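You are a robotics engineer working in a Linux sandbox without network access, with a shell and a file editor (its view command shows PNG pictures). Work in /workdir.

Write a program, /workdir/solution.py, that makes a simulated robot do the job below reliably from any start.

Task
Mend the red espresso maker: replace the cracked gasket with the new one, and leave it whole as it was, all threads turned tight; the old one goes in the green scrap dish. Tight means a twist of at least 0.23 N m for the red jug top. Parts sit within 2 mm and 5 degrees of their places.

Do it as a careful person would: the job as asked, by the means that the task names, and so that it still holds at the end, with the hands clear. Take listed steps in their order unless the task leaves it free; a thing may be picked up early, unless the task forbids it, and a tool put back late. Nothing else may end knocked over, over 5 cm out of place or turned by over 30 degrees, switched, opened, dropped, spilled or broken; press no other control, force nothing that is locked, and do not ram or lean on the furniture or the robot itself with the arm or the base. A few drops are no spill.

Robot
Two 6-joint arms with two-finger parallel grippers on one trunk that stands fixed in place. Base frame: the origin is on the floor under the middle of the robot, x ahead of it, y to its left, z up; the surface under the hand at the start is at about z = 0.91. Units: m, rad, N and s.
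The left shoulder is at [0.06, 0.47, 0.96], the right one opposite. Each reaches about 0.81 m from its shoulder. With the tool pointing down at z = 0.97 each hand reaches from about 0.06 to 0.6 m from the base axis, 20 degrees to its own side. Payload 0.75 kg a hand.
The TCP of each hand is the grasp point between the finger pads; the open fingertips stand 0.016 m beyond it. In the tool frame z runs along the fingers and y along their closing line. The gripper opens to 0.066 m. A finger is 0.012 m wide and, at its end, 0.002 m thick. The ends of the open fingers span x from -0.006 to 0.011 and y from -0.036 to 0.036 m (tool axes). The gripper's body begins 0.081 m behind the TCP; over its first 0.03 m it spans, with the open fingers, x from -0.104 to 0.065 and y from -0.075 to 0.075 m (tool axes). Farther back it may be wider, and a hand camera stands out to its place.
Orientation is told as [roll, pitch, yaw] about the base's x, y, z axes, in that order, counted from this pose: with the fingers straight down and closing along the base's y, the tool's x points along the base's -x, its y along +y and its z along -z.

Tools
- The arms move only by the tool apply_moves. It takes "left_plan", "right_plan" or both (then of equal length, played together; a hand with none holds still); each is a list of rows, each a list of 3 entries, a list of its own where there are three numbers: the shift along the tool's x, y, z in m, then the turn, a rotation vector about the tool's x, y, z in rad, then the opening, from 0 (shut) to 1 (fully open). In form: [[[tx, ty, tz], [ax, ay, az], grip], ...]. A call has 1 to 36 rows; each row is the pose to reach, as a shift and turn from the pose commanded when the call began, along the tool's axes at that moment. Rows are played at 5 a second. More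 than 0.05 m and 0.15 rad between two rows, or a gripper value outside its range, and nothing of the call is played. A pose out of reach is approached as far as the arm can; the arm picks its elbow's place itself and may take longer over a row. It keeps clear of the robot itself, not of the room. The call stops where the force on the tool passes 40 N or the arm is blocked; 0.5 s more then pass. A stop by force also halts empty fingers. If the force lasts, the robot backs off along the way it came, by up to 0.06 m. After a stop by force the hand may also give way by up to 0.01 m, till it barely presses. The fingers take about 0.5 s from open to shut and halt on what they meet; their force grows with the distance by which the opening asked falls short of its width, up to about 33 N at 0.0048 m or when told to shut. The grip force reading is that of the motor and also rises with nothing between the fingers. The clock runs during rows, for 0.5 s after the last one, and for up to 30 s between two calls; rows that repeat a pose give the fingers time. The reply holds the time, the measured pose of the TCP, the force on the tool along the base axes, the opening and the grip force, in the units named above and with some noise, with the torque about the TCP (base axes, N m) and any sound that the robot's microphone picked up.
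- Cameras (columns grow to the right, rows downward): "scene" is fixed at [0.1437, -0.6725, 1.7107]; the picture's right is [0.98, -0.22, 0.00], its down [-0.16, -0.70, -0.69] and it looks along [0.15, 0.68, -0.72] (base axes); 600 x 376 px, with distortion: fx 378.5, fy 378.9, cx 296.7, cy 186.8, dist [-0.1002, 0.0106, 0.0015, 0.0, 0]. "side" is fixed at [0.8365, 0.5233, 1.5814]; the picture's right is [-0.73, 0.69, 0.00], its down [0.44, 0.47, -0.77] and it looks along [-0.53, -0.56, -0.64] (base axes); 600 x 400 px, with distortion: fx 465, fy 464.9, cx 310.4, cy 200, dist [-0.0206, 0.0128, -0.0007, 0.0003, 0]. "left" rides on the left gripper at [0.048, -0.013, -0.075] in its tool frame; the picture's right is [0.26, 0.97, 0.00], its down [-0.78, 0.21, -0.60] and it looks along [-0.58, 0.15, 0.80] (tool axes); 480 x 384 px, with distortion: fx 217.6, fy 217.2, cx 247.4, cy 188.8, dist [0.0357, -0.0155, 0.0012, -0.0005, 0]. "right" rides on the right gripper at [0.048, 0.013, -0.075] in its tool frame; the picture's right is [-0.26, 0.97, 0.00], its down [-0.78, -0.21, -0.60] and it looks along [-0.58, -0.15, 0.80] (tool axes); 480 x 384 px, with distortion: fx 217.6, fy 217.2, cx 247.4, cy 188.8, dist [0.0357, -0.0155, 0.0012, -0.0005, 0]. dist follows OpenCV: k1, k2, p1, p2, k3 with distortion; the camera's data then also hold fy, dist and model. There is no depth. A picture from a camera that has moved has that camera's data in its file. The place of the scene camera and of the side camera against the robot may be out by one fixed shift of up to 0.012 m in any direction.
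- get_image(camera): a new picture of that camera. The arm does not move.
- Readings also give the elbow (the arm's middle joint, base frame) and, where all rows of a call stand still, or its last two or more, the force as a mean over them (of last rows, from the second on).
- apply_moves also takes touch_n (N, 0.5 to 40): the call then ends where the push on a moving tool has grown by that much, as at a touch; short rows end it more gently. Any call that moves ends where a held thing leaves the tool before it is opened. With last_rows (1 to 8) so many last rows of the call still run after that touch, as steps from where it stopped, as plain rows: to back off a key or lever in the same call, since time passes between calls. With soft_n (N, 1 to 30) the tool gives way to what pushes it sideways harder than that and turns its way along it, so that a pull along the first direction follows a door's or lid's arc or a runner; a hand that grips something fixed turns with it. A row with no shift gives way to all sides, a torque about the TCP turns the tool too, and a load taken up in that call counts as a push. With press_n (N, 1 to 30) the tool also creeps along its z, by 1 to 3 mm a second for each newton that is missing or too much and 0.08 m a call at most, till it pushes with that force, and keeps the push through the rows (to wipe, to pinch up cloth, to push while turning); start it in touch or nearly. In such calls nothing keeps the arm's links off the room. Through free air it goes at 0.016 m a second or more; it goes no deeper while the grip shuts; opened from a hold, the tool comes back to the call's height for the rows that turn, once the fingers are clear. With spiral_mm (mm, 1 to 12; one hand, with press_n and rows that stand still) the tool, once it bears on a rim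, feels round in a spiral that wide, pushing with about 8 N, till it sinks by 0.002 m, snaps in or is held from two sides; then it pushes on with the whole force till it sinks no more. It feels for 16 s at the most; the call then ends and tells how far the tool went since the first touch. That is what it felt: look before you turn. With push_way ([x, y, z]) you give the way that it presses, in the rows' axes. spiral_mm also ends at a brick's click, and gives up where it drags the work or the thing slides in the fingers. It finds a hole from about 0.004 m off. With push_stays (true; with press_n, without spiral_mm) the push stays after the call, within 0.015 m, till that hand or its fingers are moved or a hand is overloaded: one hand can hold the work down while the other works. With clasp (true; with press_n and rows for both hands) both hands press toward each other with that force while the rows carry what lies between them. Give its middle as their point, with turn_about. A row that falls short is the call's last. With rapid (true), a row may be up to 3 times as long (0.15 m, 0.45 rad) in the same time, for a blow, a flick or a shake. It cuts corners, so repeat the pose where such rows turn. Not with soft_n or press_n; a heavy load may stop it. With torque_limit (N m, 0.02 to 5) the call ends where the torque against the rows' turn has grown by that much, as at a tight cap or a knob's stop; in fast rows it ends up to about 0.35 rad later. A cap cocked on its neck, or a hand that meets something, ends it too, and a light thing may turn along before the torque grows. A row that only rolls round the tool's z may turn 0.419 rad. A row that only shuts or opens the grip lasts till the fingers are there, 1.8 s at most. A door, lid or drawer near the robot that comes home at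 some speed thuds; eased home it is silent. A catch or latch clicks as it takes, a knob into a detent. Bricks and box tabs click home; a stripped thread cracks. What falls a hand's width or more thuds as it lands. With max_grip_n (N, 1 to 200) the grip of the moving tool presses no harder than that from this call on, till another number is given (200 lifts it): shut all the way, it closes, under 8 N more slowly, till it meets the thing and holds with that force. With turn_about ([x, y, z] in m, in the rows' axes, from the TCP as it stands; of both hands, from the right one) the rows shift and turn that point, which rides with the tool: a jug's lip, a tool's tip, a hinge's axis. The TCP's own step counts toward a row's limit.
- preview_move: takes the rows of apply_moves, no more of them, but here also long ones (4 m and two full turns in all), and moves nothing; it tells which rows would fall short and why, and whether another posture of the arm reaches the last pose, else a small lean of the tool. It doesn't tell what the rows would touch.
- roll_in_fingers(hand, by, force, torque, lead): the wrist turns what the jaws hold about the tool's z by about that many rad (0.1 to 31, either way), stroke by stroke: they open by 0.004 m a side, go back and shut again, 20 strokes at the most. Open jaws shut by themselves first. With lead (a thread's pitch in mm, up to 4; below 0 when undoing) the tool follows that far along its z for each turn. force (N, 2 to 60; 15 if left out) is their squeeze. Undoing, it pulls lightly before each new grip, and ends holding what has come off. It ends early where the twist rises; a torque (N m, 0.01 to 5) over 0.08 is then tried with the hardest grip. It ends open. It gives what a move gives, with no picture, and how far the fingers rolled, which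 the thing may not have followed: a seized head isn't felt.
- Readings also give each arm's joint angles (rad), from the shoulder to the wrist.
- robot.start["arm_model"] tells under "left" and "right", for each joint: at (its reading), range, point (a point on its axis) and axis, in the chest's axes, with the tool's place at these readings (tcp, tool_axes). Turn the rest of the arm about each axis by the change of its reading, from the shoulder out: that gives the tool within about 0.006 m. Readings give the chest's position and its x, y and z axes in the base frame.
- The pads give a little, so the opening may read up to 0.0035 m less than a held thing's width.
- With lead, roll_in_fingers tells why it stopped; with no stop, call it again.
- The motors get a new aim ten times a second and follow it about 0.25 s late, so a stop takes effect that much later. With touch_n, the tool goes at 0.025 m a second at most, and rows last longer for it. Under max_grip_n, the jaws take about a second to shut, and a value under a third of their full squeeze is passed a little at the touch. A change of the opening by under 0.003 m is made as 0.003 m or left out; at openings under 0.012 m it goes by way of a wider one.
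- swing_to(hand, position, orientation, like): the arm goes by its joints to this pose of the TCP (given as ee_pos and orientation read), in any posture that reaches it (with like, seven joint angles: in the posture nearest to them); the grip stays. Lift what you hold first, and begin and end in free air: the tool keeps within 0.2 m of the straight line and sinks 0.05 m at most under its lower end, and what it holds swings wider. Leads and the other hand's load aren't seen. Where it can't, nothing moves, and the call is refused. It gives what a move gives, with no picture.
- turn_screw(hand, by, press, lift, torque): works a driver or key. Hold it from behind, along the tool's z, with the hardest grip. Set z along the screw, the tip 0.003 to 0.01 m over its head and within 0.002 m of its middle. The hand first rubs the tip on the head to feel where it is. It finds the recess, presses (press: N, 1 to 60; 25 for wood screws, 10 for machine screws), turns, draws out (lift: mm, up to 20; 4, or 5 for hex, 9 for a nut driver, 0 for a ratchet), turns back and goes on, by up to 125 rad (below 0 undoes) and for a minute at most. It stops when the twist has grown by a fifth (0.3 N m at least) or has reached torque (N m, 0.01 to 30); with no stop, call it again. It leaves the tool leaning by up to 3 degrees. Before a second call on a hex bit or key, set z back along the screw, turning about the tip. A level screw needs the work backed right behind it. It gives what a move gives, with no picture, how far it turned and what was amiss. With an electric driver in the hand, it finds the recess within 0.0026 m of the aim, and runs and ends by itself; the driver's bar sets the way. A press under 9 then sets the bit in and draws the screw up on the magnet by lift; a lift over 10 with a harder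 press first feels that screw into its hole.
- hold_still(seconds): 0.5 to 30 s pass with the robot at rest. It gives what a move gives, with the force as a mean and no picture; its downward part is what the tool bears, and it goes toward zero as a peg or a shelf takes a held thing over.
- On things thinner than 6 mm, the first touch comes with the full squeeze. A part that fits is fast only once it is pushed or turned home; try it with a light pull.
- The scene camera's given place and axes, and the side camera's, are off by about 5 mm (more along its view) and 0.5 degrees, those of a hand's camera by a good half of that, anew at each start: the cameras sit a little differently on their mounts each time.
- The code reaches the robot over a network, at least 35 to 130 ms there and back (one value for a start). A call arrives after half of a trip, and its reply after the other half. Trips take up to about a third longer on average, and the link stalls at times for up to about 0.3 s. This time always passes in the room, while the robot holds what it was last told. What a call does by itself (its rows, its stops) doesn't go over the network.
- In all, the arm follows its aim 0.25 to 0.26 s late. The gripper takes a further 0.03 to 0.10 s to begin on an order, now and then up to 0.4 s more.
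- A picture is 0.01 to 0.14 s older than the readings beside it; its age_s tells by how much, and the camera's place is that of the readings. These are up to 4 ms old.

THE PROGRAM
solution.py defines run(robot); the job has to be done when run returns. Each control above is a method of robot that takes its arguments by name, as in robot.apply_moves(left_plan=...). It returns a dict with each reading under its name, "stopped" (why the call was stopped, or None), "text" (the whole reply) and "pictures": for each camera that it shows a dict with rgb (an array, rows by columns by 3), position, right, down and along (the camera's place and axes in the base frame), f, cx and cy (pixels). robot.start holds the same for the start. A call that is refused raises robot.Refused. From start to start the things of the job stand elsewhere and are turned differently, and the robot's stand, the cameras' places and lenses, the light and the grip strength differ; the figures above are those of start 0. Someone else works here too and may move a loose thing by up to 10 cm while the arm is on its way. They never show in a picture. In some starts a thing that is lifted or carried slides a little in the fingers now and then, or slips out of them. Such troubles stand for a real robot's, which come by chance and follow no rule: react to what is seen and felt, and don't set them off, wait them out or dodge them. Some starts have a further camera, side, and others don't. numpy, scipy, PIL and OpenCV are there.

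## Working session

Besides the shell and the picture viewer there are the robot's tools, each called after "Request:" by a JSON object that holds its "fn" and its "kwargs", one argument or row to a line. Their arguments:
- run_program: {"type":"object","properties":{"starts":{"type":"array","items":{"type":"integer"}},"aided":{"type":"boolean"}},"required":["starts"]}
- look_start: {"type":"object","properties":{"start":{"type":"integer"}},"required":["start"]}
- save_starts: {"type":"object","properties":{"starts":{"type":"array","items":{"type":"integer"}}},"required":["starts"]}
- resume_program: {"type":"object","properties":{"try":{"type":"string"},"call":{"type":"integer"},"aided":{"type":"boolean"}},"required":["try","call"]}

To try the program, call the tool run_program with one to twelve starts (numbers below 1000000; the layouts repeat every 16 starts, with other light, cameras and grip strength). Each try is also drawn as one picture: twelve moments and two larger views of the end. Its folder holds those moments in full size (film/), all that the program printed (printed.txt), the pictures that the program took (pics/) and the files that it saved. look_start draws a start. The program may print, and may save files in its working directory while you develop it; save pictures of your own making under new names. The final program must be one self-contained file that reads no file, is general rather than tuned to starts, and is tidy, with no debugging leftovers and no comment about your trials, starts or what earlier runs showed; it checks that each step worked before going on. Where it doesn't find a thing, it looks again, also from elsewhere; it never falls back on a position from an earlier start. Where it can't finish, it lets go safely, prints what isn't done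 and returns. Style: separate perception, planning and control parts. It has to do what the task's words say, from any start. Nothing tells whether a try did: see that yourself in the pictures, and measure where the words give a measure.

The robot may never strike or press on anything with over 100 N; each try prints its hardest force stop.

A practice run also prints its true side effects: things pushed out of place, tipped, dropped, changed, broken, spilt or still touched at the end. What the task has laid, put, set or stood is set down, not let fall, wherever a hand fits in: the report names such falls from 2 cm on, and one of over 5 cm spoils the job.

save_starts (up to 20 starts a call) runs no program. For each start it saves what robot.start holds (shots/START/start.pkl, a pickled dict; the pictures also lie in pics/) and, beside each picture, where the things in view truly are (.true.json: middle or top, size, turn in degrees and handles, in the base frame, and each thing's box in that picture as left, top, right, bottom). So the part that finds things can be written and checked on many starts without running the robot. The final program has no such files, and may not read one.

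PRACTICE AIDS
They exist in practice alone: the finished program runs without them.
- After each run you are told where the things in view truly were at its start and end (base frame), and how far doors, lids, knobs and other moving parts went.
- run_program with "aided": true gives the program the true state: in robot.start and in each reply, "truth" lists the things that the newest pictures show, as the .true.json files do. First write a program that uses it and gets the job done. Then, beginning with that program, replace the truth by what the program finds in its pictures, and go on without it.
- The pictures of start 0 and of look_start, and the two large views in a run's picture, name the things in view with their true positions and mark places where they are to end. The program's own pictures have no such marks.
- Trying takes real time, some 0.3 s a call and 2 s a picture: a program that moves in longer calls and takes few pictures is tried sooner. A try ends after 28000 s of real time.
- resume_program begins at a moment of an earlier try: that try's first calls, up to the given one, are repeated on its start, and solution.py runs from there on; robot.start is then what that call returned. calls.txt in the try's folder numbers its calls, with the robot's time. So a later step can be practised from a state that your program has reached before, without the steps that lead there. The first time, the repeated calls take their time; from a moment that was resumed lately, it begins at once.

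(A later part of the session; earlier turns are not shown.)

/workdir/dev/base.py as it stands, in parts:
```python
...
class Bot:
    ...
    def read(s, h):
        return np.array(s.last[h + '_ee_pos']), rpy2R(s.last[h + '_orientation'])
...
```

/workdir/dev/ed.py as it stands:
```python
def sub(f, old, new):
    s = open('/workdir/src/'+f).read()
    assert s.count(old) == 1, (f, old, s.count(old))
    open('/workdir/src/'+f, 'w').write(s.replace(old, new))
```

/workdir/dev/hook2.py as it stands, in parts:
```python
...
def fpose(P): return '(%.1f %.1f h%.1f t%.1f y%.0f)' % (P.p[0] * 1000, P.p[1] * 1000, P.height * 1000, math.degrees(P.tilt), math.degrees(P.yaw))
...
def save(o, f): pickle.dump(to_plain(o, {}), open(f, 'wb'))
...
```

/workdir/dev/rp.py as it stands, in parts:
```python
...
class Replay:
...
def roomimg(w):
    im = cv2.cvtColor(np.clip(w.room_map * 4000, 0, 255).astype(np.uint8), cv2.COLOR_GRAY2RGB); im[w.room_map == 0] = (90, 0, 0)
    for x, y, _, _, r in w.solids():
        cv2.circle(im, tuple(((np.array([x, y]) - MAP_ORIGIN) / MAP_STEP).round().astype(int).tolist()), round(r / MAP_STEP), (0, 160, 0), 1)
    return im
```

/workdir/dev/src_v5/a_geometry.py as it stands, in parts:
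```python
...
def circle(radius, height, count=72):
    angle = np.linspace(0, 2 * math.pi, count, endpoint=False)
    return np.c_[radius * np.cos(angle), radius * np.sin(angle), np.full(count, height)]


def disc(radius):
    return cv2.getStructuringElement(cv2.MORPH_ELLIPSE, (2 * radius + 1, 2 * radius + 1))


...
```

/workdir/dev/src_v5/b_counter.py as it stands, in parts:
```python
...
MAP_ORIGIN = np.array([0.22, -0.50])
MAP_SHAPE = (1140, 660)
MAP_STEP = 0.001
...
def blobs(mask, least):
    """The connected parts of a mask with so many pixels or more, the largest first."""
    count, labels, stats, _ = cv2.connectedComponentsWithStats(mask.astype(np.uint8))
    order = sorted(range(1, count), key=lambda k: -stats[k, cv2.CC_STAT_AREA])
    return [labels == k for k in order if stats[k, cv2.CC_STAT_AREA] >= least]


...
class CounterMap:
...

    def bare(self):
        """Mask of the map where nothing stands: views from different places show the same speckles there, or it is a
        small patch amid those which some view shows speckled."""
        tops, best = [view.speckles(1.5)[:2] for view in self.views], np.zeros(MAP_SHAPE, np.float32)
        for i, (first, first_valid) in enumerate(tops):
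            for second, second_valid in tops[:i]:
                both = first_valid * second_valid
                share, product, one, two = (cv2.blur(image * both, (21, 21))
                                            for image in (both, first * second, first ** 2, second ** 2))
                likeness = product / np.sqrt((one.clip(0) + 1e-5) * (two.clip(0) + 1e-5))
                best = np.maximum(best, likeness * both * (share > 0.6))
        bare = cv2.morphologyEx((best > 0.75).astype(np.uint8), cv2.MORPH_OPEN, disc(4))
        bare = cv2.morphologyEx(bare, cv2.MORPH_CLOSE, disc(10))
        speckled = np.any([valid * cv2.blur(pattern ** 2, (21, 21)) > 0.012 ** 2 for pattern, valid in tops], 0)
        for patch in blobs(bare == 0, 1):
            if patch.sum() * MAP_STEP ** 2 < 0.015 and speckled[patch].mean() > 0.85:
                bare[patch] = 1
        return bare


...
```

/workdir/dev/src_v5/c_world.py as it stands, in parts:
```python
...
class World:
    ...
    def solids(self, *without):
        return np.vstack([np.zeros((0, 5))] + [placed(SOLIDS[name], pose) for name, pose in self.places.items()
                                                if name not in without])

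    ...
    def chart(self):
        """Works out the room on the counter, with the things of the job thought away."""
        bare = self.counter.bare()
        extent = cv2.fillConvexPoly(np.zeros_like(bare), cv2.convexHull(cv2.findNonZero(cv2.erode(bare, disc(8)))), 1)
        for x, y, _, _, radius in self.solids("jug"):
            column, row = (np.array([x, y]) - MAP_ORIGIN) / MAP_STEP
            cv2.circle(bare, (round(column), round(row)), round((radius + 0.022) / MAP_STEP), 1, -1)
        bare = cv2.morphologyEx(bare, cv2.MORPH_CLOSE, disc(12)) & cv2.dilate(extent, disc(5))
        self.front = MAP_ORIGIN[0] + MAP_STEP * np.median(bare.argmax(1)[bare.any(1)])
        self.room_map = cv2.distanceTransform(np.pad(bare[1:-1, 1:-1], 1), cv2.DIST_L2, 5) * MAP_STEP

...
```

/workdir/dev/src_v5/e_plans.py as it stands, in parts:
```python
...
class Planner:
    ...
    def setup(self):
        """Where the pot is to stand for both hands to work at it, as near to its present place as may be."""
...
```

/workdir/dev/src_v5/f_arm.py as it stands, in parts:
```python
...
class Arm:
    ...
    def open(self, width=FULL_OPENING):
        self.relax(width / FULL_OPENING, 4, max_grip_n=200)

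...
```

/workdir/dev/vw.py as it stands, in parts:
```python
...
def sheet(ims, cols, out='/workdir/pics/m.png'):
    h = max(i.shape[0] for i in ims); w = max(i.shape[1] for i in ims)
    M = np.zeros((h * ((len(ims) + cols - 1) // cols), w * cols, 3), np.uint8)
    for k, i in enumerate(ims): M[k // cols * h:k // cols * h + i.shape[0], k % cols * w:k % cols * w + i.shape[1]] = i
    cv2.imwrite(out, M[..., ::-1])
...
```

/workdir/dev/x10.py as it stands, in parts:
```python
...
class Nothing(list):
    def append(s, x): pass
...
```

```bash
cd /workdir; cat src/g_hands.py
```

```text
# ----------------------------------------------------------------------------
# Control: fetching things and laying them down
# ----------------------------------------------------------------------------

PINCH_SLACK = np.array([0.002, 0.001, 0.00022, 0.03, 0.02, 0.06])
PINCH_WIDTHS = (0.0033, 0.005)
LIFT_STRIDE = 0.004


class Hands:
    """Both arms, moving things about."""

    def __init__(self, link, world):
        self.world = world
        self.arms = {hand: Arm(link, hand, world.counter) for hand in HANDS}
        self.planner = Planner(world, {hand: arm.chain for hand, arm in self.arms.items()})
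        self.held = None  # The carry that is under way.
        self.pinch_depth = 0.0006

    def other(self, arm):
        return self.arms[HANDS[arm.hand == "left"]]

    # Empty hands

    def travel(self, arm, goal, opening=None):
        """Brings the empty hand through free air to a pose."""
        errors = arm.errors[:6]
        last = arm.chain.posture(goal.shifted(-arm.errors[6:]), FULL_REACH)
        if last is None:
            raise Setback(f"the {arm.hand} arm does not reach")
        for q in plan_route(arm.chain, arm.read_q() + errors, last, arm.opening, self.world.solids(), self.other(arm).balls):
            arm.swing(q - errors)
        if opening is not None and abs(arm.opening - opening) > 0.003:
            arm.open(opening)

    def retire(self, arm):
        rest = lookouts(arm.hand)[-1]
        if norm(arm.pose.p - rest.p) > 0.03:
            self.travel(arm, rest)

    def alone(self, hand):
        """The arm of a hand, with the other one out of its way."""
        self.retire(self.other(self.arms[hand]))
        return self.arms[hand]

    def search(self, name):
        """Looks from many places for a thing that is not where it was thought to be."""
        for hand, pose in self.planner.vantages(name):
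            with suppress(Setback):
                arm = self.alone(hand)
                self.travel(arm, pose, FULL_OPENING)
                if self.world.recheck(name, arm.look()):
                    return
        raise Trouble(f"the {name} is not to be found")

    def inspect(self, arm, name):
        """Looks at a thing, and gives its pose."""
        if not self.world.recheck(name, arm.look()):
            raise Missing(name)
        return as_it_lies(self.world.places[name])

    def confirm(self, arm, name):
        """Gives a thing's pose from a new look; a setback if it is not about as it was thought to be."""
        before = self.world.places[name]
        place = self.inspect(arm, name)
        step = before.step_to(place)
        if norm(step[:3]) > 0.015 or norm(step[3:5]) > 0.12 or abs(step[5]) > 0.35:
            raise Setback(f"the {name} has moved")
        return place

    # Gripping

    def approach(self, arm, name, grip):
        """Brings the open fingers to just over a thing, looking at it on the way in. Gives the tool's pose for the grip."""
        style = STYLES[name]
        self.travel(arm, (as_it_lies(self.world.places[name]) @ grip).shifted(UP * style.hover), style.opening)
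        near = (self.confirm(arm, name) @ grip).shifted(UP * style.near)
        arm.move(near)
        arm.settle(near, 3 * style.slack)
        return self.confirm(arm, name) @ grip

    def take(self, arm, name, grip):
        style = STYLES[name]
        arm.settle(self.approach(arm, name, grip), style.slack)
        self.world.touched()
        if not style.widths[0] < arm.shut(style.force) < style.widths[1]:
            self.let_go(arm, name)
            raise Setback(f"the fingers did not close rightly on the {name}")
        self.held = Carry(arm.hand, name, as_it_lies(self.world.places[name]).inverse() @ arm.pose, None)

    def let_go(self, arm, name):
        arm.open(STYLES[name].opening)
        self.held = None
        arm.move(arm.chain.leaned(arm.pose.shifted(UP * STYLES[name].hover), FULL_REACH - 0.004), 0.01)

    def unseat(self, name):
        """Frees a gasket from the funnel's lip, which leaves the fingers about a millimetre of its wall. They feel
        their way down to that, and lay the gasket askew on the lip, where it can be gripped well."""
        world, style = self.world, STYLES[name]
        hand, grip = self.planner.grip(name)
        arm = self.alone(hand)
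        self.approach(arm, name, grip)
        for _ in range(8):
            if world.off_seat(name) > 0.005:
                return
            ring = upright(*world.places[name].p[:2], SEATS[name], world.places[name].yaw)
            goal = (ring @ grip).shifted(UP * (style.depth - self.pinch_depth))
            arm.settle(goal, PINCH_SLACK, tries=30)
            width = arm.shut(style.force)
            say("pinch", self.pinch_depth, arm.pose.outward(FINGERTIP)[2] - COUNTER, width, arm.reading("grasp_force"))
            self.pinch_depth += 0.0003 if width < 0.0046 else -0.0003
            if PINCH_WIDTHS[0] < width < PINCH_WIDTHS[1]:
                shift = world.seat(name).p - ring.p + 0.009 * unit((ring.p - goal.outward(FINGERTIP)) * [1, 1, 0])
                lifted = goal.shifted(UP * 0.0045)
                arm.follow(between(arm.pose, lifted, 0.0015, 0.1) + between(lifted, lifted.shifted(shift), 0.002, 0.1))
            arm.open(style.opening)
            arm.rise(0.008)
            self.inspect(arm, name)
        raise Setback(f"the {name} does not come off its seat")

    # Carrying

    def _load_pose(self, arm):
        return arm.pose @ self.held.grip.inverse()

    def _guard(self, arm, stopped):
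        """Checks that a move has left the thing in the fingers."""
        name = self.held.name
        if arm.opening < STYLES[name].widths[0] - 0.002:
            self.world.dropped(name, self._load_pose(arm))
            self.let_go(arm, name)
            raise Missing(name)
        if stopped:
            raise Setback(f"the arm was stopped with the {name}")

    def _shift(self, arm, goal):
        if norm(goal.p - arm.pose.p) > 0.003:
            self._guard(arm, arm.move(goal))

    def _regard(self, arm):
        """Looks how the thing sits in the fingers."""
        view = arm.look()
        self._guard(arm, None)
        seen = self.world.sight_held(self.held.name, view, self._load_pose(arm), arm.pose.outward(FINGERTIP))
        if seen is not None:
            self.held = self.held._replace(grip=seen.inverse() @ arm.pose)
        return view

    def _tool_for(self, arm, pose):
        """The tool's pose that puts the thing at a pose; if that is out of reach, the thing stays tilted as it is."""
        goal, load = pose @ self.held.grip, self._load_pose(arm)
        if arm.chain.posture(goal, FULL_REACH) is None:
            return arm.pose.shifted(pose.p - load.p + UP * 0.03 * math.sin(load.tilt))
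        return goal

    def _carry(self, arm, target):
        """Carries the thing to just above a target. Where it has to rise, it does so gently and straight up."""
        self._guard(arm, None)
        poses = [self._load_pose(arm)]
        path = self.planner.path(self.held._replace(target=target), levelled(poses[0]))
        if path is None:
            raise Setback(f"there is no way to carry the {self.held.name}")
        for pose in path:
            if pose.height > poses[-1].height + 0.002:
                poses += between(poses[-1], poses[-1].shifted(UP * (pose.height - poses[-1].height)), LIFT_STRIDE, 1)
            poses += between(poses[-1], pose, 0.02, 0.16)
        self._guard(arm, arm.follow([pose @ self.held.grip for pose in poses[1:]]))

    def _glances(self, arm):
        """Poses from which the hand looks past the flat part in its fingers, at what lies under it."""
        back = unit(arm.pose.R[:, 0] * [-1, -1, 0])
        shifts = [0.035 * back, 0.035 * back + 0.02 * UP]
        if self.held.name in SHADES:
            shifts = [np.zeros(3), 0.012 * unit((arm.pose.p - self._load_pose(arm).p) * [1, 1, 0])] + shifts
        return [arm.chain.leaned(arm.pose.shifted(shift)) for shift in shifts]

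    def _aim(self, arm, target, support):
        """The target, moved along with what the thing is to lie on."""
        world, over = self.world, arm.pose
        if support is None or self.held.name == "jug":
            self._regard(arm)
            return target
        world.note(self.held.name, self._load_pose(arm))
        before = world.places[support]
        for pose in self._glances(arm):
            self._shift(arm, pose)
            if world.recheck(support, self._regard(arm)):
                break
        else:
            raise Missing(support)
        shift = world.places[support].p - before.p
        if norm(shift) > 0.02:
            raise Setback(f"the {support} has moved")
        self._shift(arm, over)
        return target.shifted(shift)

    def _lay(self, arm, target, exactly):
        """Lowers the thing to a target, and lets go."""
        name = self.held.name
        (self._stand if name == "jug" else self._lay_flat)(arm, target, exactly)
        self._guard(arm, None)
        self.let_go(arm, name)

    def _lay_flat(self, arm, target, exactly):
        style = STYLES[self.held.name]
        near = target.shifted(UP * (style.seat_near if exactly else 0.008))
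        self._guard(arm, arm.move(self._tool_for(arm, near)))
        arm.settle(self._tool_for(arm, near), 3 * style.slack)
        if exactly:
            self._regard(arm)
        drop = style.drop if exactly else 0.002
        arm.settle(self._tool_for(arm, target.shifted(UP * drop)), SEAT_SLACK if exactly else 2 * style.slack)

    def _line_up(self, arm, pose, slack):
        """Brings the jug to where the shoulder alone can lower it through a pose. Gives its collar's place in the hand."""
        collar = self.held.grip.inward(UP * COLLAR_HEIGHT)
        hover = arm.pose_at(arm.chain.hinged(arm.q_for(self._tool_for(arm, pose))[0], collar, 0.01))
        if norm(arm.miss(hover, collar)[:3]) > 0.003:
            self._guard(arm, arm.move(hover))
        arm.settle(hover, slack, collar, 30)
        return collar

    def _stand(self, arm, target, exactly):
        """Lowers the jug till it stands; a setback if it does so too early, or not at all. Its collar has less than a
        millimetre of play round the parts on the boiler, and must not push them aside."""
        level = target.shifted(UP * (STYLES["jug"].seat_near if exactly else 0.0))
        collar = self._line_up(arm, level, 5 * COLLAR_SLACK)
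        if exactly:
            self._regard(arm)
            collar = self._line_up(arm, level, COLLAR_SLACK)
            self.world.lined_up = False
        self._guard(arm, arm.hinge(collar, target.height - 0.004 - self._load_pose(arm).height))
        self._regard(arm)
        height = self._load_pose(arm).height - target.height
        say("jug height", height)
        if not -0.0025 < height < 0.0035:
            raise Setback("the jug does not come to stand")

    def deliver(self, target, support=None):
        """Carries the thing that is in the hand to a target, and lays it down there. If that fails, it goes back."""
        arm, name, world = self.arms[self.held.hand], self.held.name, self.world
        origin = levelled(world.places[name])
        if "boiler" in world.load(name):
            target = target.shifted(UP * (origin.height - target.height))
        try:
            self._carry(arm, target)
            target = self._aim(arm, target, support)
            self._lay(arm, target, support == "boiler")
        except Setback:
            if self.held:
                self._carry(arm, origin)
                self._lay(arm, origin, False)
                world.put(name, origin)
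            raise
        world.put(name, target)
        arm.open()
        self.inspect(arm, name)

    def bring(self, name, targets, support=None, keep_turn=False):
        """Brings a thing to one of the targets, the best first, by way of the other hand if need be."""
        for _ in range(3):
            carry, last_leg = self.planner.leg(name, targets, keep_turn)
            say("carry", name, carry.hand, last_leg, carry.target)
            self.take(self.alone(carry.hand), name, carry.grip)
            self.deliver(carry.target, support if last_leg else None)
            if last_leg:
                return self.arms[carry.hand]
        raise Setback(f"the {name} does not get to its place")

    def set_down(self):
        """Lowers whatever is still in a hand till it rests on something, and lets go."""
        if self.held:
            arm, name = self.arms[self.held.hand], self.held.name
            load = self._load_pose(arm)
            for height in np.arange(load.height, lying(self.world.load(name)[-1], load.p).height - 0.005, -0.004):
                arm.move(levelled(load).shifted(UP * (height - load.height)) @ self.held.grip)
                if self._load_pose(arm).height > height + 0.005:
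                    break
            self.world.put(name, self._load_pose(arm))
            self.let_go(arm, name)
```

```bash
cd /workdir; cat src/h_job.py
```

```text
# ----------------------------------------------------------------------------
# Control: the job
# ----------------------------------------------------------------------------

HOLD_SLACK = np.array([0.0007, 0.0007, 0.001, 0.015, 0.015, 0.02])
HOLD_WIDTHS = (0.0595, 0.0642)
CRANK_SLACK = np.array([0.0015, 0.001, 0.0015, 0.015, 0.015, 0.03])
CENTRING_SLACK = np.array([0.0015, 0.00015, 0.0006, 0.012, 0.035, 0.05])
SEAL_TORQUE, TIGHT_TORQUE, LOOSENING_TORQUE = 0.18, 0.5, 1.6
SEALING_ATTEMPTS = 8
LONGEST_STROKE = 5.2
OVERTURN = 1.2
SNUG = math.radians(42)
FIRST_CRANK = math.radians(80)


class Job:
    def __init__(self, robot):
        self.link, self.world = Link(robot), World()
        self.hands = Hands(self.link, self.world)
        self.arms, self.planner = self.hands.arms, self.hands.planner
        self.setup = None

    def steps(self):
        return [("find the things", self.survey),
                ("take the jug off", self.take_jug_off),
                ("lay the filter plate aside", self.park_plate),
                ("put the cracked gasket in the dish", self.scrap_gasket),
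                ("fit the new gasket", self.fit_gasket),
                ("put the filter plate back", self.fit_plate),
                ("screw the jug on tight", self.seal),
                ("stand the pot where it stood", self.restore)]

    # Finding the things

    def survey(self):
        world = self.world
        if not world.counter.views:
            self.map_counter()
        self.discover("jug")
        self.scale_map()
        for name in BLOCKS:
            self.discover(name)
        world.note("new gasket", lying("new gasket", world.places["box"].p, FLOORS["box"]))
        world.chart()

    def map_counter(self):
        counter = self.world.counter
        counter.add(View("scene", self.link.robot.start["pictures"]["scene"]))
        for arm in self.arms.values():
            views = []
            for pose in lookouts(arm.hand):
                arm.swing(arm.chain.posture(pose))
                views.append(arm.look())
                if views[-1].located:
                    counter.add(views[-1])
            arm.mount = fit_mount(arm.nominal_mount, views) or arm.mount
            for view in views:
                view.mount = arm.mount
        counter.adjust()
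        self._relearn()

    def discover(self, name):
        """Finds a thing in the pictures so far, or else in more pictures from other places."""
        further = [(hand, pose) for hand in HANDS for pose in lookouts(hand, FURTHER_LOOKOUTS)]
        while not self.world.discover(name):
            if not further:
                raise Trouble(f"the {name} is not to be found")
            hand, pose = further.pop(0)
            arm = self.hands.alone(hand)
            self.hands.travel(arm, arm.chain.leaned(pose))
            view = arm.look()
            if view.located:
                self.world.counter.add(view)

    def scale_map(self):
        """Takes the map's scale from the jug's known size in a close view."""
        world = self.world
        for roll in (0.0, 0.5, -0.5, 1.0):
            jug = world.jug_on(world.places["boiler"])
            arm = self.hands.alone(self.planner.nearest_hand(jug.p))
            self.hands.travel(arm, arm.chain.leaned(above(arm.chain, jug.p, 0.185, roll)))
            view = arm.look()
            seen, size, share = fit_edges(view, jug, [0.03, 0.03, 0, 0, 0, 0], jug_edges, (25, 15, 8, 4, 3), True)
            say("size", size, share)
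            if view.located and share > 0.6 and apart(seen, jug) < 0.02:
                world.counter.add(view)
                world.counter.rescale(seen.p, 1 / size)
                self._relearn()
                world.note("jug", handle_yaw(view, seen))
                return
            world.note("jug", find_jug(view, jug) or jug)
        raise Trouble("the red espresso maker can't be seen from near")

    def _relearn(self):
        for arm in self.arms.values():
            arm.forget()
            for view in self.world.counter.views:
                if view.camera == arm.hand:
                    arm.learn(view)

    # Two hands at the pot

    def arrange(self):
        """Stands the pot so that both hands can work at it."""
        world, boiler = self.world, self.world.places["boiler"]
        self.setup = setup = self.planner.setup()
        say("setup", setup.worker, setup.boiler, math.degrees(setup.way))
        if apart(boiler, setup.boiler) > 0.002 or abs(wrapped(boiler.yaw - setup.boiler.yaw)) > 0.02:
            self.hands.bring("jug", [world.jug_on(setup.boiler)], keep_turn=True)
        if apart(world.places["boiler"], setup.boiler) > 0.012:
            raise Setback("the pot does not stand where it was put")

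    @contextmanager
    def boiler_held(self):
        """The helper grips the boiler's waist from the side, and presses it on the counter."""
        world, arm, way = self.world, self.arms[self.setup.helper], self.setup.way
        self.hands.travel(arm, holder_pose(world.places["boiler"], way, WATCH_BACK), FULL_OPENING)
        reached = WATCH_BACK
        try:
            for back, ease in ((0.06, 4), (0.04, 2), (0.018, 1), (0.0, 1)):
                if not world.align(arm.look()):
                    raise Missing("jug")
                goal, reached = holder_pose(world.places["boiler"], way, back), back
                arm.move(goal, 0.003 + back / 5)
                arm.settle(goal, ease * HOLD_SLACK)
            world.touched()
            if not HOLD_WIDTHS[0] < arm.shut() < HOLD_WIDTHS[1]:
                raise Setback("the fingers did not close on the boiler's waist")
            say("holder", arm.opening)
            arm.relax(rows=3, press=13)
            yield
        finally:
            arm.open()
            backs = np.arange(reached, WATCH_BACK + 0.001, 0.008)
            arm.follow([holder_pose(world.places["boiler"], way, back) for back in backs])

    def crank(self, sense, span, limit):
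        """Turns the held pot's jug with the worker's open hand, till the torque passes a limit. Gives each step's torque."""
        world, hands, arm = self.world, self.hands, self.arms[self.setup.worker]
        jug = world.places["jug"]
        span = min(span, HANDLE_SWEEP - sense * wrapped(jug.yaw - self.setup.way))
        span, spanner = best_spanner(arm.chain, jug, sense, span)
        hands.travel(arm, arm.chain.leaned(spanner.pose(jug, 0, SPANNER_SLACK, 0.05)), FULL_OPENING)
        angle, torques = 0.0, [0.0]
        try:
            for up in (0.022, 0.0):
                jug = hands.confirm(arm, "jug")
                goal = spanner.pose(jug, 0, SPANNER_SLACK, up)
                arm.move(goal, 0.005 + up / 4)
                arm.settle(goal, CRANK_SLACK)
            arm.move(spanner.pose(jug), twist=0.04)
            while angle < span - 0.01 and torques[-1] < limit:
                sealing = world.twist + sense * angle < 0.5
                step = min((0.05 if sense < 0 else 0.12) * (1 if sealing else 2.5), span - angle)
                poses = between(spanner.pose(jug, angle), spanner.pose(jug, angle + step), 1, 0.04)
                if arm.follow(poses) and arm.follow(poses[-1:], 2):
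                    raise Setback("the hand was stopped at the jug's handle")
                angle += step
                torques.append(arm.wrist_torque)
                say("crank", torques[-1])
        finally:
            angle = max(0.0, angle + sense * wrapped(arm.pose.yaw - spanner.pose(jug, angle).yaw))
            world.turn_jug(sense * angle)
            up = max(0.0, arm.pose.height - spanner.pose(jug).height - 0.002)
            arm.move(spanner.pose(jug, angle, SPANNER_SLACK, up), twist=0.05)
            arm.move(arm.chain.leaned(arm.pose.shifted(UP * (0.04 - up))), 0.008)
        return torques

    def twirl(self, arm, angle):
        """Turns the jug by its knob in one stroke, and keeps hold of it."""
        jug = self.world.places["jug"]
        spin = bearing(jug.p - arm.chain.shoulder) - angle / 2 - jug.yaw
        self.hands.take(arm, "jug", Pose([0, 0, 0]).spun(spin) @ grip_on("jug", arm.hand, 0))
        arm.screw(angle, SEATS["jug"] * angle / THREAD, 22 if angle > 0 else 14)
        say("twirl", angle, arm.wrist_torque)
        self.world.turn_jug(angle)

    def read_valve(self, arm):
        for pose in valve_lookouts(arm.chain, self.world.places["boiler"], self.world.twist):
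            self.hands.travel(arm, pose, FULL_OPENING)
            view = arm.look()
            if (self.world.twist is None or self.world.recheck("jug", view)) and self.world.read_valve(view):
                say("valve", self.world.places["boiler"], self.world.twist and math.degrees(self.world.twist))
                return
        raise Missing("boiler" if self.world.twist is None else "jug")

    def loosen(self):
        self.arrange()
        with self.boiler_held():
            torques = self.crank(1, CRANK_SPAN, LOOSENING_TORQUE)
        if torques[-1] > LOOSENING_TORQUE:
            raise Setback("the jug does not come loose")

    def take_jug_off(self):
        """Screws the jug off by its knob, while the helper watches whether the boiler stays behind; then stands it aside."""
        world, hands = self.world, self.hands
        if world.twist is None:
            return
        if world.twist < SNUG:
            self.loosen()
        if apart(world.places["boiler"], self.setup.boiler) > 0.02:
            self.arrange()
        worker, helper = self.arms[self.setup.worker], self.arms[self.setup.helper]
        hands.travel(helper, holder_pose(world.places["boiler"], self.setup.way, WATCH_BACK))
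        if THREAD + OVERTURN - world.twist > LONGEST_STROKE:
            self.twirl(worker, (THREAD + OVERTURN - world.twist) / 2)
            hands.let_go(worker, "jug")
        self.twirl(worker, max(OVERTURN, THREAD + OVERTURN - world.twist))
        worker.relax()
        standing = worker.pose
        hands.held = hands.held._replace(grip=world.places["jug"].inverse() @ standing)
        before = helper.look()
        worker.rise(0.019, 0.003)
        if not stays_behind(before, helper.look(), world.places["boiler"]):
            worker.move(standing.shifted(UP * -0.002), 0.003)
            hands.let_go(worker, "jug")
            self.read_valve(worker)
            if world.twist < FIRST_CRANK - 0.3:
                self.loosen()
            raise Setback("the jug does not come off")
        world.opened()
        hands.retire(helper)
        hands.deliver(self.planner.jug_stand(hands.held))

    # The parts

    def park_plate(self):
        world = self.world
        if world.off_seat("plate") < 0.06:
            self.hands.bring("plate", self.planner.parking("plate", self.planner.nearest_hand(world.places["boiler"].p)))

    def scrap_gasket(self):
        world, name = self.world, "old gasket"
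        if world.off_seat(name) < 0.005:
            self.hands.unseat(name)
        if not world.in_dish(name):
            self.hands.bring(name, [lying(name, world.places["dish"].p, FLOORS["dish"])], "dish")
        if not world.in_dish(name):
            raise Setback("the cracked gasket does not lie in the dish")

    def fit_gasket(self):
        world, name = self.world, "new gasket"
        if world.off_seat(name) > 0.004:
            self.hands.bring(name, [world.seat(name)], "boiler")
        if world.off_seat(name) < 0.004 and not world.seated(name, 0.0016):
            self.centre(name)
        if not world.seated(name):
            raise Setback("the new gasket does not lie in its seat")

    def fit_plate(self):
        world = self.world
        if "plate" not in world.stack():
            self.fit_gasket()
            self.hands.bring("plate", [world.seat("plate")], "boiler")
        if world.off_seat("plate") < 0.004:
            self.centre("plate")
        world.lined_up = world.seated("plate")
        if not world.lined_up:
            self.park_plate()
            self.hands.search("new gasket")
            raise Setback("the filter plate does not lie in its seat")

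    def centre(self, name):
        """Lines a part up with the boiler's neck, by closing the fingers lightly on both, twice crosswise. The plate is
        narrower than the neck, so each time the fingers then rise straight up and close on it alone."""
        world, hands = self.world, self.hands
        arm = hands.alone(self.planner.nearest_hand(world.places["boiler"].p))
        for roll in (math.pi / 2, 0.0):
            hands.travel(arm, above(arm.chain, world.places["boiler"].p, 0.08, roll), FULL_OPENING)
            middle = (hands.confirm(arm, name).p + world.places["boiler"].p) / 2
            goal = above(arm.chain, middle, 0.0555, roll)
            arm.settle(goal.shifted(UP * 0.016), 3 * HOLD_SLACK, FINGERTIP)
            arm.move(goal, 0.004)
            arm.settle(goal, np.array([0.0015, 0.0007, 0.0012, 0.01, 0.02, 0.1]), FINGERTIP)
            arm.shut(5)
            say("centre", arm.opening)
            if name == "plate":
                goal = arm.pose.shifted(UP * (COUNTER + SEATS[name] - arm.pose.outward(FINGERTIP)[2]))
                arm.open()
                arm.hinge(FINGERTIP, goal.height - arm.pose.height)
                if arm.settle(goal, CENTRING_SLACK, FINGERTIP, 30):
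                    arm.shut(5)
                    say("centre", arm.opening, (arm.miss(goal, FINGERTIP) * 1000).round(2))
            arm.open()
            arm.rise(0.02)
        hands.confirm(arm, name)

    def fit_jug(self):
        """Stands the jug on the boiler, turned so that it will come tight as it was."""
        world, hands = self.world, self.hands
        if world.twist is None:
            if not world.lined_up:
                self.fit_plate()
            self.read_valve(hands.alone(self.planner.nearest_hand(world.places["boiler"].p)))
            hands.bring("jug", [world.seat("jug").spun(THREAD)], "boiler", keep_turn=True)

    def spin_down(self):
        """Screws the jug down by its knob, till it is snug or the boiler turns along."""
        world, hands = self.world, self.hands
        arm = hands.alone(self.planner.nearest_hand(world.places["jug"].p))
        for _ in range(3):
            before = world.twist
            strokes = math.ceil((before - SNUG) / LONGEST_STROKE) if before > FIRST_CRANK else 0
            for _ in range(strokes):
                self.twirl(arm, (SNUG - before) / strokes)
                hands.let_go(arm, "jug")
            self.read_valve(arm)
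            if world.twist < FIRST_CRANK or abs(before - world.twist) < 0.5:
                return

    def tighten(self, overrun):
        """Turns the jug home, and at most so far beyond. Tells whether it has sealed: the torque has to build up over
        the last degrees and stay, and the jug has to end as it was on the boiler."""
        world = self.world
        self.spin_down()
        self.arrange()
        with self.boiler_held():
            torques = self.crank(-1, max(world.twist, 0.0) + overrun, TIGHT_TORQUE)
        self.read_valve(self.hands.alone(self.setup.worker))
        print(f"The jug is turned with {torques[-1]:.2f} N m, to {math.degrees(world.twist):.0f} degrees from where it was.")
        say("tight", math.degrees(world.twist), world.places["jug"].height)
        if world.twist > 0.17 and torques[-1] < TIGHT_TORQUE:
            raise Setback("the jug is not yet home")
        return min(torques[-5:]) > SEAL_TORQUE and max(torques[-2:]) > 0.3 and abs(world.twist) < 0.17

    def seal(self):
        """Closes the pot. If it does not seal, it is opened and the parts are lined up anew."""
        for attempts_left in reversed(range(SEALING_ATTEMPTS)):
            self.persist(self.fit_jug)
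            if self.persist(lambda: self.tighten(0.35 if attempts_left else math.inf)):
                return
            if attempts_left:
                print("It does not feel sealed, so the pot is opened again.")
                say("NOT SEALED")
                self.persist(self.take_jug_off)
        print("Not done: the jug is turned as far as it goes, but it does not feel sealed.")

    def restore(self):
        world = self.world
        if apart(world.places["boiler"], world.home) > 0.02 or abs(wrapped(world.places["jug"].yaw - world.home.yaw)) > 0.25:
            self.hands.bring("jug", [world.home], keep_turn=True)

    # Going through the steps

    def persist(self, step):
        """Does a step, which takes up its work again wherever a setback has left it."""
        for attempts_left in reversed(range(6)):
            try:
                return step()
            except Setback as setback:
                print(f"Setback: {setback}.")
                say("SETBACK", setback)
                self.hands.set_down()
                if not attempts_left:
                    raise Trouble(str(setback))
                if isinstance(setback, Missing):
                    self.hands.search(setback.name)

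    def withdraw(self):
        with suppress(Trouble):
            self.hands.set_down()
        for arm in sorted(self.arms.values(), key=lambda arm: -arm.pose.height):
            with suppress(Trouble):
                self.hands.retire(arm)


def run(robot):
    job = Job(robot)
    steps = job.steps()
    try:
        while steps:
            job.persist(steps[0][1])
            del steps[0]
    except Trouble as trouble:
        print(f"Stopped, as {trouble}. Not done: {'; '.join(what for what, _ in steps)}.")
    finally:
        job.withdraw()
```

```bash
cd /workdir; cat dev/rp.py; cat dev/ed.py; cat dev/mk.sh; cat dev/hook2.py; cat dev/x12.py; cat dev/final.py; cat dev/q12.py; cat dev/q13.py
```

```text
# offline rebuild of the survey of a final run from its pictures
exec(open('/workdir/dev/vw.py').read())
import json, os
def pics(run):
    fs = glob.glob(rundir(run) + '/pics/*.png')
    return sorted((int(f.split('/')[-1].split('_')[0]), f.split('_')[-1][:-4], f) for f in fs)
def pic(f):
    j = json.load(open(f[:-3] + 'json')); j['rgb'] = cv2.imread(f)[..., ::-1].copy(); return j
class Replay:
    def __init__(s, run, start):
        s.run = run; s.start = pickle.load(open('/workdir/shots/%d/start.pkl' % start, 'rb')); s.world = w = World(); s.P = pics(run)
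        s.chains = {h: Chain(s.start, h) for h in HANDS}; s.mount = {}; s.fix = {}
        w.counter.add(View('scene', s.start['pictures']['scene']))
        hp = [p for p in s.P if p[0] > 0]
        for k, h in enumerate(HANDS):
            s.mount[h] = nominal = s.chains[h].tool.inverse() @ View(h, s.start['pictures'][h]).told
            vs = []
            for n, c, f in hp[3 * k:3 * k + 3]:
                v = s.view(n); vs.append(v)
                if v.located: w.counter.add(v)
            s.mount[h] = fit_mount(nominal, vs) or nominal
            for v in vs: v.mount = s.mount[h]
        w.counter.adjust(); w.discover('jug')
        v = s.view(hp[6][0]); jug = w.jug_on(w.places['boiler'])
        seen, size, share = fit_edges(v, jug, [0.03, 0.03, 0, 0, 0, 0], jug_edges, (25, 15, 8, 4, 3), True)
        print('size', size, share); w.counter.add(v); w.counter.rescale(seen.p, 1 / size); w.note('jug', handle_yaw(v, seen))
        for name in BLOCKS: w.discover(name)
        w.note('new gasket', lying('new gasket', w.places['box'].p, FLOORS['box'])); w.chart()
        s.planner = Planner(w, s.chains)
    def view(s, n, opening=FULL_OPENING):
        _, c, f = [p for p in s.P if p[0] == n][0]
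        v = View(c, pic(f)); v.n = n; v.opening = opening; v.mount = s.mount[c]
        if c in s.fix: v.pose = v.told @ s.fix[c]
        if not s.world.counter.locate(v, wide=True):
            v.pose = v.told; s.world.counter.locate(v, wide=True)
        if v.located: s.fix[c] = v.told.inverse() @ v.pose
        else: print('not located', n)
        return v
def roomimg(w):
    im = cv2.cvtColor(np.clip(w.room_map * 4000, 0, 255).astype(np.uint8), cv2.COLOR_GRAY2RGB); im[w.room_map == 0] = (90, 0, 0)
    for x, y, _, _, r in w.solids():
        cv2.circle(im, tuple(((np.array([x, y]) - MAP_ORIGIN) / MAP_STEP).round().astype(int).tolist()), round(r / MAP_STEP), (0, 160, 0), 1)
    return im
def sub(f, old, new):
    s = open('/workdir/src/'+f).read()
    assert s.count(old) == 1, (f, old, s.count(old))
    open('/workdir/src/'+f, 'w').write(s.replace(old, new))
#!/bin/bash
# mk.sh VERBOSE [RESUME] [LAST] [extra file]
cd /workdir
(cat src/*.py; echo "VERBOSE = ${1:-0}; RESUME = ${2:-None}; LAST = ${3:-99}"; cat dev/hook2.py; [ -n "$4" ] && cat $4) > solution.py
python3 -m py_compile solution.py && python3 -m pyflakes solution.py 2>/dev/null | head
import pickle, time, glob, traceback, sys
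np.set_printoptions(suppress=True, linewidth=200, precision=4)
class Logged:
    def __init__(s, robot):
        s.r = robot; s.start = robot.start; s.Refused = robot.Refused; s.n = 0; s.pics = 0; s.truth = s.start.get('truth'); s.log = []
    def __getattr__(s, name):
        if name.startswith('__'): raise AttributeError(name)
        def f(**k):
            s.n += 1; s.pics += name == 'get_image'
            t0 = time.time(); r = getattr(s.r, name)(**k); SPENT[name] = SPENT.get(name, 0) + time.time() - t0
            s.log.append((s.n, name, {a: b for a, b in k.items() if 'plan' not in a}, {a: b for a, b in r.items() if a != 'pictures'}))
            if r.get('truth'): s.truth = r['truth']
            if r.get('stopped'): say('STOPPED', r['stopped'][:150])
            t = r.get('text', '')
            for line in t.splitlines():
                if 'sound' in line.lower() or 'heard' in line.lower() or 'microphone' in line.lower(): say('SOUND', line[:150])
            return r
        return f
    def __getstate__(s): return {'n': s.n, 'pics': s.pics}
    def __setstate__(s, d): s.__dict__.update(d)
ROBOT = None; VIEWS = []; SPENT = {}
def fmt(step): return '%s mm %s deg' % ((step[:3] * 1000).round(1), np.degrees(step[3:]).round(1))
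def fpose(P): return '(%.1f %.1f h%.1f t%.1f y%.0f)' % (P.p[0] * 1000, P.p[1] * 1000, P.height * 1000, math.degrees(P.tilt), math.degrees(P.yaw))
CRANK = []
def T_(key): return ([t for t in (ROBOT.truth or []) if key in t['name']] or [None])[0]
def tw(): return (T_('red jug top')['yaw'] - T_('two-cup boiler')['yaw'] + 90) % 360 - 90 if T_('red jug top') and T_('two-cup boiler') else 999
def say(*a):
    if a[0] == 'crank': CRANK.append('%d:%02d' % (tw(), a[1] * 100)); return
    if CRANK: line = ' '.join(CRANK); CRANK.clear(); say('CRANK', line)
    line = ' '.join(str(x) for x in [ROBOT.n if ROBOT else ''] + [fpose(x) if isinstance(x, Pose) else '%.4f' % x if isinstance(x, float) else x for x in a])
    if not ROBOT: print(line); return
    open('log.txt', 'a').write(line + '\n')
    if a[0] in LOUD: print(line[:200], flush=True)
LOUD = ('SETBACK', '== TROUBLE', 'STOPPED', 'SOUND', 'NOT SEALED', '== DONE', 'VERDICT')
TRUE_NAMES = {'jug': 'red jug top', 'boiler': 'two-cup boiler', 'plate': 'plate', 'old gasket': 'cracked', 'new gasket': 'new gasket', 'dish': 'dish', 'box': 'box'}
def truth(name):
    for t in (ROBOT.truth or []) if ROBOT else []:
        if TRUE_NAMES[name] in t['name']: return 'T %s y%s t%s %s' % (t.get('centre'), t.get('yaw'), t.get('tilt'), t.get('foot_top_z'))
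    return ''
def _wrap(cls, name, after):
    old = getattr(cls, name)
    def new(self, *a, **k):
        n = ROBOT.n if ROBOT else 0; r = old(self, *a, **k); after(self, a, r, n); return r
    setattr(cls, name, new)
def _look(arm, a, v, n):
    v.n = ROBOT.n; v.truth = ROBOT.truth; v.tool = arm.pose; c = View.__new__(View); c.__dict__.update(view_state(v)); pickle.dump(to_plain(c, {}), open('views.pk', 'ab'))
    if not v.located: say('   not located', arm.hand)
_wrap(Arm, 'look', _look)
_wrap(Arm, 'settle', lambda arm, a, r, n: (VERBOSE or not r or ROBOT.n - n > 9) and say('   settle', r, ROBOT.n - n, fmt(arm.miss(a[0], *a[2:3]))))
_wrap(Arm, 'shut', lambda arm, a, r, n: VERBOSE and say('   shut', r))
_wrap(World, 'recheck', lambda w, a, r, n: (VERBOSE or not r) and say('   recheck', a[0], r, w.places[a[0]], truth(a[0])))
_wrap(World, 'align', lambda w, a, r, n: (VERBOSE or not r) and say('   align', r, w.places['boiler'], truth('boiler')))
_wrap(World, 'sight_held', lambda w, a, r, n: (VERBOSE or not r) and say('   held', a[0], r, 'guess', a[2], truth(a[0])))
def view_state(v): return {k: x for k, x in v.__dict__.items() if k not in ('smooth', 'light', 'colour')}
def view_restore(v, d):
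    v.__dict__.update(d); v.smooth = cv2.GaussianBlur(v.rgb.astype(np.float32), (0, 0), 0.6); v.light = v.smooth.mean(2); v.colour = v.smooth / (v.level * np.exp(v.tint))
View.__getstate__ = view_state; View.__setstate__ = view_restore
class Dumper(pickle.Pickler):
    def persistent_id(s, o): return o.__name__ if isinstance(o, type) and globals().get(o.__name__) is o else None
class Loader(pickle.Unpickler):
    def persistent_load(s, n): return globals()[n]
def _flat(o): return (_make, (type(o).__name__,), o.__getstate__() if type(o).__name__ in ('View', 'Logged') else o.__dict__)
def to_plain(o, memo):
    n = type(o).__name__
    if id(o) in memo: return memo[id(o)]
    if globals().get(n) is type(o):
        if isinstance(o, tuple): return {'__tuple': n, 'v': [to_plain(x, memo) for x in o]}
        r = memo[id(o)] = {'__class': n}
        d = o.__getstate__() if n in ('View', 'Logged') else o.__dict__
        r['d'] = {k: (None if n == 'Link' and k == 'readings' else to_plain(x, memo)) for k, x in d.items()}; return r
    if isinstance(o, dict):
        r = memo[id(o)] = {}; r.update({k: to_plain(x, memo) for k, x in o.items()}); return r
    if isinstance(o, list): return [to_plain(x, memo) for x in o]
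    return o
def from_plain(o, memo):
    if id(o) in memo: return memo[id(o)]
    if isinstance(o, dict):
        if '__tuple' in o: return globals()[o['__tuple']](*[from_plain(x, memo) for x in o['v']])
        if '__class' in o:
            c = globals()[o['__class']]; r = memo[id(o)] = c.__new__(c); d = {k: from_plain(x, memo) for k, x in o['d'].items()}
            r.__setstate__(d) if o['__class'] in ('View', 'Logged') else r.__dict__.update(d); return r
        r = memo[id(o)] = {}; r.update({k: from_plain(x, memo) for k, x in o.items()}); return r
    if isinstance(o, list): return [from_plain(x, memo) for x in o]
    return o
def save(o, f): pickle.dump(to_plain(o, {}), open(f, 'wb'))
def fetch(f): return from_plain(pickle.load(open(f, 'rb')), {})
def run(robot):
    global ROBOT
    ROBOT = Logged(robot); t0 = time.time(); first = 0
    if RESUME and robot.start['clock'] > 1:
        import re
        for f in sorted(glob.glob('/workdir/runs/*/log.txt')):
            for m in re.finditer(r'== STEP (\d+) .* clock (\S+)', open(f).read()):
                if -0.1 < robot.start['clock'] - float(m[2]) < 4 and f.split('/')[3] in RESUME: first, folder = int(m[1]), f[:-8]
        print('RESUMED', folder, first); job = fetch(folder + '/state%d.pkl' % first)
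        ROBOT.n = job.link.robot.n; job.link.robot = ROBOT; job.link.readings = robot.start
        job.world.__dict__.setdefault('home', job.__dict__.get('home')); job.hands.__dict__.setdefault('pinch_depth', 0.0002)
    else: job = Job(ROBOT)
    try:
        for k, (what, step) in list(enumerate(job.steps()))[first:LAST + 1]:
            say('== STEP', k, what, 'pics', ROBOT.pics, '%.0fs' % (time.time() - t0), 'clock', job.link.readings['clock']); save(job, 'state%d.pkl' % k); job.persist(step)
        save(job, 'state%d.pkl' % (k + 1)); k < len(job.steps()) - 1 or job.withdraw(); say('== DONE', 'pics', ROBOT.pics, '%.0fs' % (time.time() - t0))
    except Trouble as e: say('== TROUBLE', e); print(''.join(traceback.format_tb(e.__traceback__)[-3:]))
    except Exception: traceback.print_exc(file=sys.stdout, limit=-4)
    finally:
        say('TIME %.0f cpu %.0f' % (time.time() - t0, time.process_time()), {a: round(b) for a, b in SPENT.items()})
        pickle.dump(ROBOT.log, open('log.pkl', 'wb')); save(job, 'stateX.pkl')
SEALING_ATTEMPTS = 2
_call = Link.call
def _capped(self, name, **k):
    if self.readings['clock'] > 1350: raise RuntimeError('clock cap')
    return _call(self, name, **k)
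Link.call = _capped
_tighten = Job.tighten
def _t(self, overrun):
    r = _tighten(self, overrun); say('VERDICT', r, tw()); return r
Job.tighten = _t
import glob, re
parts = [open(f).read().strip('\n') for f in sorted(glob.glob('/workdir/src/*.py'))]
text = '\n\n\n'.join(parts) + '\n'
text = re.sub(r'^ *say\(.*\)\n', '', text, flags=re.M)
assert 'say(' not in text
open('/workdir/solution.py', 'w').write(text)
exec(open('/workdir/dev/rp.py').read())
r=Replay('054_start101',101); w=r.world
print({k:fpose(p) for k,p in w.places.items()}, w.front)
st=r.planner.setup(); print(st.worker,fpose(st.boiler),math.degrees(st.way))
save(r,'/tmp/r101.pk')
ims=[]
for n in (44,49,53,61,64,76,86):
    v=r.view(n,0.033 if n!=44 else 0.066)
    g=upright(0.35,0.015,0,1.5)
    rough=spot_jug(v) or g
    jug,_,share=fit_edges(v,Pose(rough.p,g.R),[0.01,0.01,0.002,0,0,0],jug_edges,(25,15,8,4,3))
    print(n,fpose(jug),share)
    pts,pix,_,sought=jug_edges(v,jug,1,3)
    im=draw(v,[(jug.outward(silhouette(v,jug,RED_PROFILE)[0]),(0,255,0))],1.5)
    for u in pix: cv2.circle(im,tuple(((u+.5)*1.5-.5).round().astype(int).tolist()),1,(0,0,255),-1)
    ims.append(im)
ims.append(cv2.resize(roomimg(w),None,fx=0.5,fy=0.5))
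sheet(ims,3)
exec(open('/workdir/dev/rp.py').read())
import time
r=Replay('054_start102',102); w=r.world
save(r,'/tmp/r102.pk')
ims=[]
for n,c,f in r.P:
    if n<333 or n>362: continue
    v=r.view(n)
    u,us=fit_upright_jug(v,lying('jug',[0.43,0.33]))
    t=time.time(); fl,fs=fit_fallen_jug(v)
    print(n,u and fpose(u),'%.2f'%us,'| fallen',fl and fpose(fl),'%.2f'%fs,'%.1fs'%(time.time()-t))
    sets=[]
    if u: sets.append((u.outward(silhouette(v,u,RED_PROFILE)[0]),(0,0,255)))
    if fl: j=fl@ON_ITS_SIDE; sets+= [(j.outward(silhouette(v,j,RED_PROFILE)[0]),(0,255,0)),(j.outward(circle(0.008,KNOB_HEIGHT,20)),(255,255,0)),(j.outward(circle(0.031,COLLAR_HEIGHT,40)),(255,255,0))]
    ims.append(draw(v,sets,1))
sheet(ims,4)
```

```bash
cd /workdir; cat dev/vw.py; cat > /tmp/e1.py <<'EOF'
exec(open('/workdir/dev/ed.py').read())
sub('b_counter.py', '''    def bare(self):
        """Mask of the map where nothing stands: views from different places show the same speckles there, or it is a
        small patch amid those which some view shows speckled."""''', '''    def bare(self, known):
        """Mask of the map where nothing stands, outside a mask of what is known: views from different places show the
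        same speckles there, or it is a small patch amid those which some view shows speckled."""''')
sub('b_counter.py', "for patch in blobs(bare == 0, 1):", "for patch in blobs((bare | known) == 0, 1):")
sub('c_world.py', '''        bare = self.counter.bare()
        extent = cv2.fillConvexPoly(np.zeros_like(bare), cv2.convexHull(cv2.findNonZero(cv2.erode(bare, disc(8)))), 1)
        for x, y, _, _, radius in self.solids("jug"):
            column, row = (np.array([x, y]) - MAP_ORIGIN) / MAP_STEP
            cv2.circle(bare, (round(column), round(row)), round((radius + 0.022) / MAP_STEP), 1, -1)
        bare = cv2.morphologyEx(bare, cv2.MORPH_CLOSE, disc(12)) & cv2.dilate(extent, disc(5))
''', '''        known = np.zeros(MAP_SHAPE, np.uint8)
        for x, y, _, _, radius in self.solids("jug"):
            column, row = (np.array([x, y]) - MAP_ORIGIN) / MAP_STEP
            cv2.circle(known, (round(column), round(row)), round((radius + 0.022) / MAP_STEP), 1, -1)
        bare = self.counter.bare(known)
        extent = cv2.fillConvexPoly(np.zeros_like(bare), cv2.convexHull(cv2.findNonZero(cv2.erode(bare, disc(8)))), 1)
        bare = cv2.morphologyEx(bare | known, cv2.MORPH_CLOSE, disc(12)) & cv2.dilate(extent, disc(5))
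''')
EOF
python3 /tmp/e1.py; cat > dev/q14.py <<'EOF'
exec(open('/workdir/dev/rp.py').read())
ims=[]
for s in (99,101,102,106):
    r=Replay('054_start%d'%s,s); w=r.world
    st=r.planner.setup(); print(s,fpose(w.places['boiler']),st.worker,fpose(st.boiler),math.degrees(st.way))
    save(r,'/tmp/r%d.pk'%s)
    ims.append(cv2.resize(roomimg(w),None,fx=0.6,fy=0.6))
sheet(ims,4)
EOF
time python3 dev/q14.py
```

```text
exec(open('/workdir/dev/lib.py').read())
def rundir(run): return sorted(glob.glob('/workdir/runs/%s*' % run), key=len)[0]
def views(run, lo=0, hi=1e9):
    import os
    if os.path.exists(rundir(run) + '/views.pkl'): return fetch(rundir(run) + '/views.pkl')
    f, out = open(rundir(run) + '/views.pk', 'rb'), []
    while f.peek(1):
        d = pickle.load(f)
        if lo <= d['d']['n'] <= hi: out.append(from_plain(d, {}))
    return out
def state(run, k='X'): return fetch(rundir(run) + '/state%s.pkl' % k)
def draw(v, sets=(), scale=2, crop=None, gamma=0.7):
    im = (255 * (v.rgb / 255.) ** gamma).astype(np.uint8)
    im = cv2.resize(im, None, fx=scale, fy=scale, interpolation=cv2.INTER_CUBIC)
    for pts, col in sets:
        for u in v.project(np.asarray(pts).reshape(-1, 3)):
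            if abs(u).max() < 5000: cv2.circle(im, tuple(((u + 0.5) * scale - 0.5).round().astype(int).tolist()), 1, col, -1)
    if crop is not None:
        c = ((v.project(crop[0]) + 0.5) * scale).astype(int); h = crop[1]
        im = cv2.copyMakeBorder(im, 2 * h, 2 * h, 2 * h, 2 * h, cv2.BORDER_CONSTANT)[c[1] + h:c[1] + 3 * h, c[0] + h:c[0] + 3 * h].copy()
    cv2.putText(im, '%s %s' % (getattr(v, 'n', ''), v.camera), (4, 14), 0, 0.5, (255, 255, 0), 1)
    return im
def sheet(ims, cols, out='/workdir/pics/m.png'):
    h = max(i.shape[0] for i in ims); w = max(i.shape[1] for i in ims)
    M = np.zeros((h * ((len(ims) + cols - 1) // cols), w * cols, 3), np.uint8)
    for k, i in enumerate(ims): M[k // cols * h:k // cols * h + i.shape[0], k % cols * w:k % cols * w + i.shape[1]] = i
    cv2.imwrite(out, M[..., ::-1])
if __name__ == '__main__' and len(sys.argv) > 2 and sys.argv[0].endswith('vw.py'):
    lo, hi = int(sys.argv[2]), int(sys.argv[3]); vs = [v for v in views(sys.argv[1], lo, hi) if lo <= v.n <= hi]
    sheet([draw(v, scale=float(sys.argv[4]) if len(sys.argv) > 4 else 1) for v in vs], min(len(vs), int(sys.argv[5]) if len(sys.argv) > 5 else 4))
size 1.0108012817642653 0.9411764705882353
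99 (452.9 161.8 h0.0 t0.0 y76) left (425.0 165.0 h0.0 t0.0 y63) 96.00000000000001
size 0.9984574307555514 0.9263157894736842
101 (355.2 44.0 h0.0 t0.0 y86) left (335.0 90.0 h0.0 t0.0 y51) 84.0
size 0.9982866895547271 0.9181818181818182
102 (349.9 201.1 h0.0 t0.0 y34) left (349.9 201.1 h0.0 t0.0 y-3) 29.999999999999996
size 1.0071650049873568 0.9272727272727272
106 (358.0 91.8 h0.0 t0.0 y126) left (335.0 105.0 h0.0 t0.0 y51) 84.0
real	0m55.283s
user	0m56.428s
sys	0m0.969s
```

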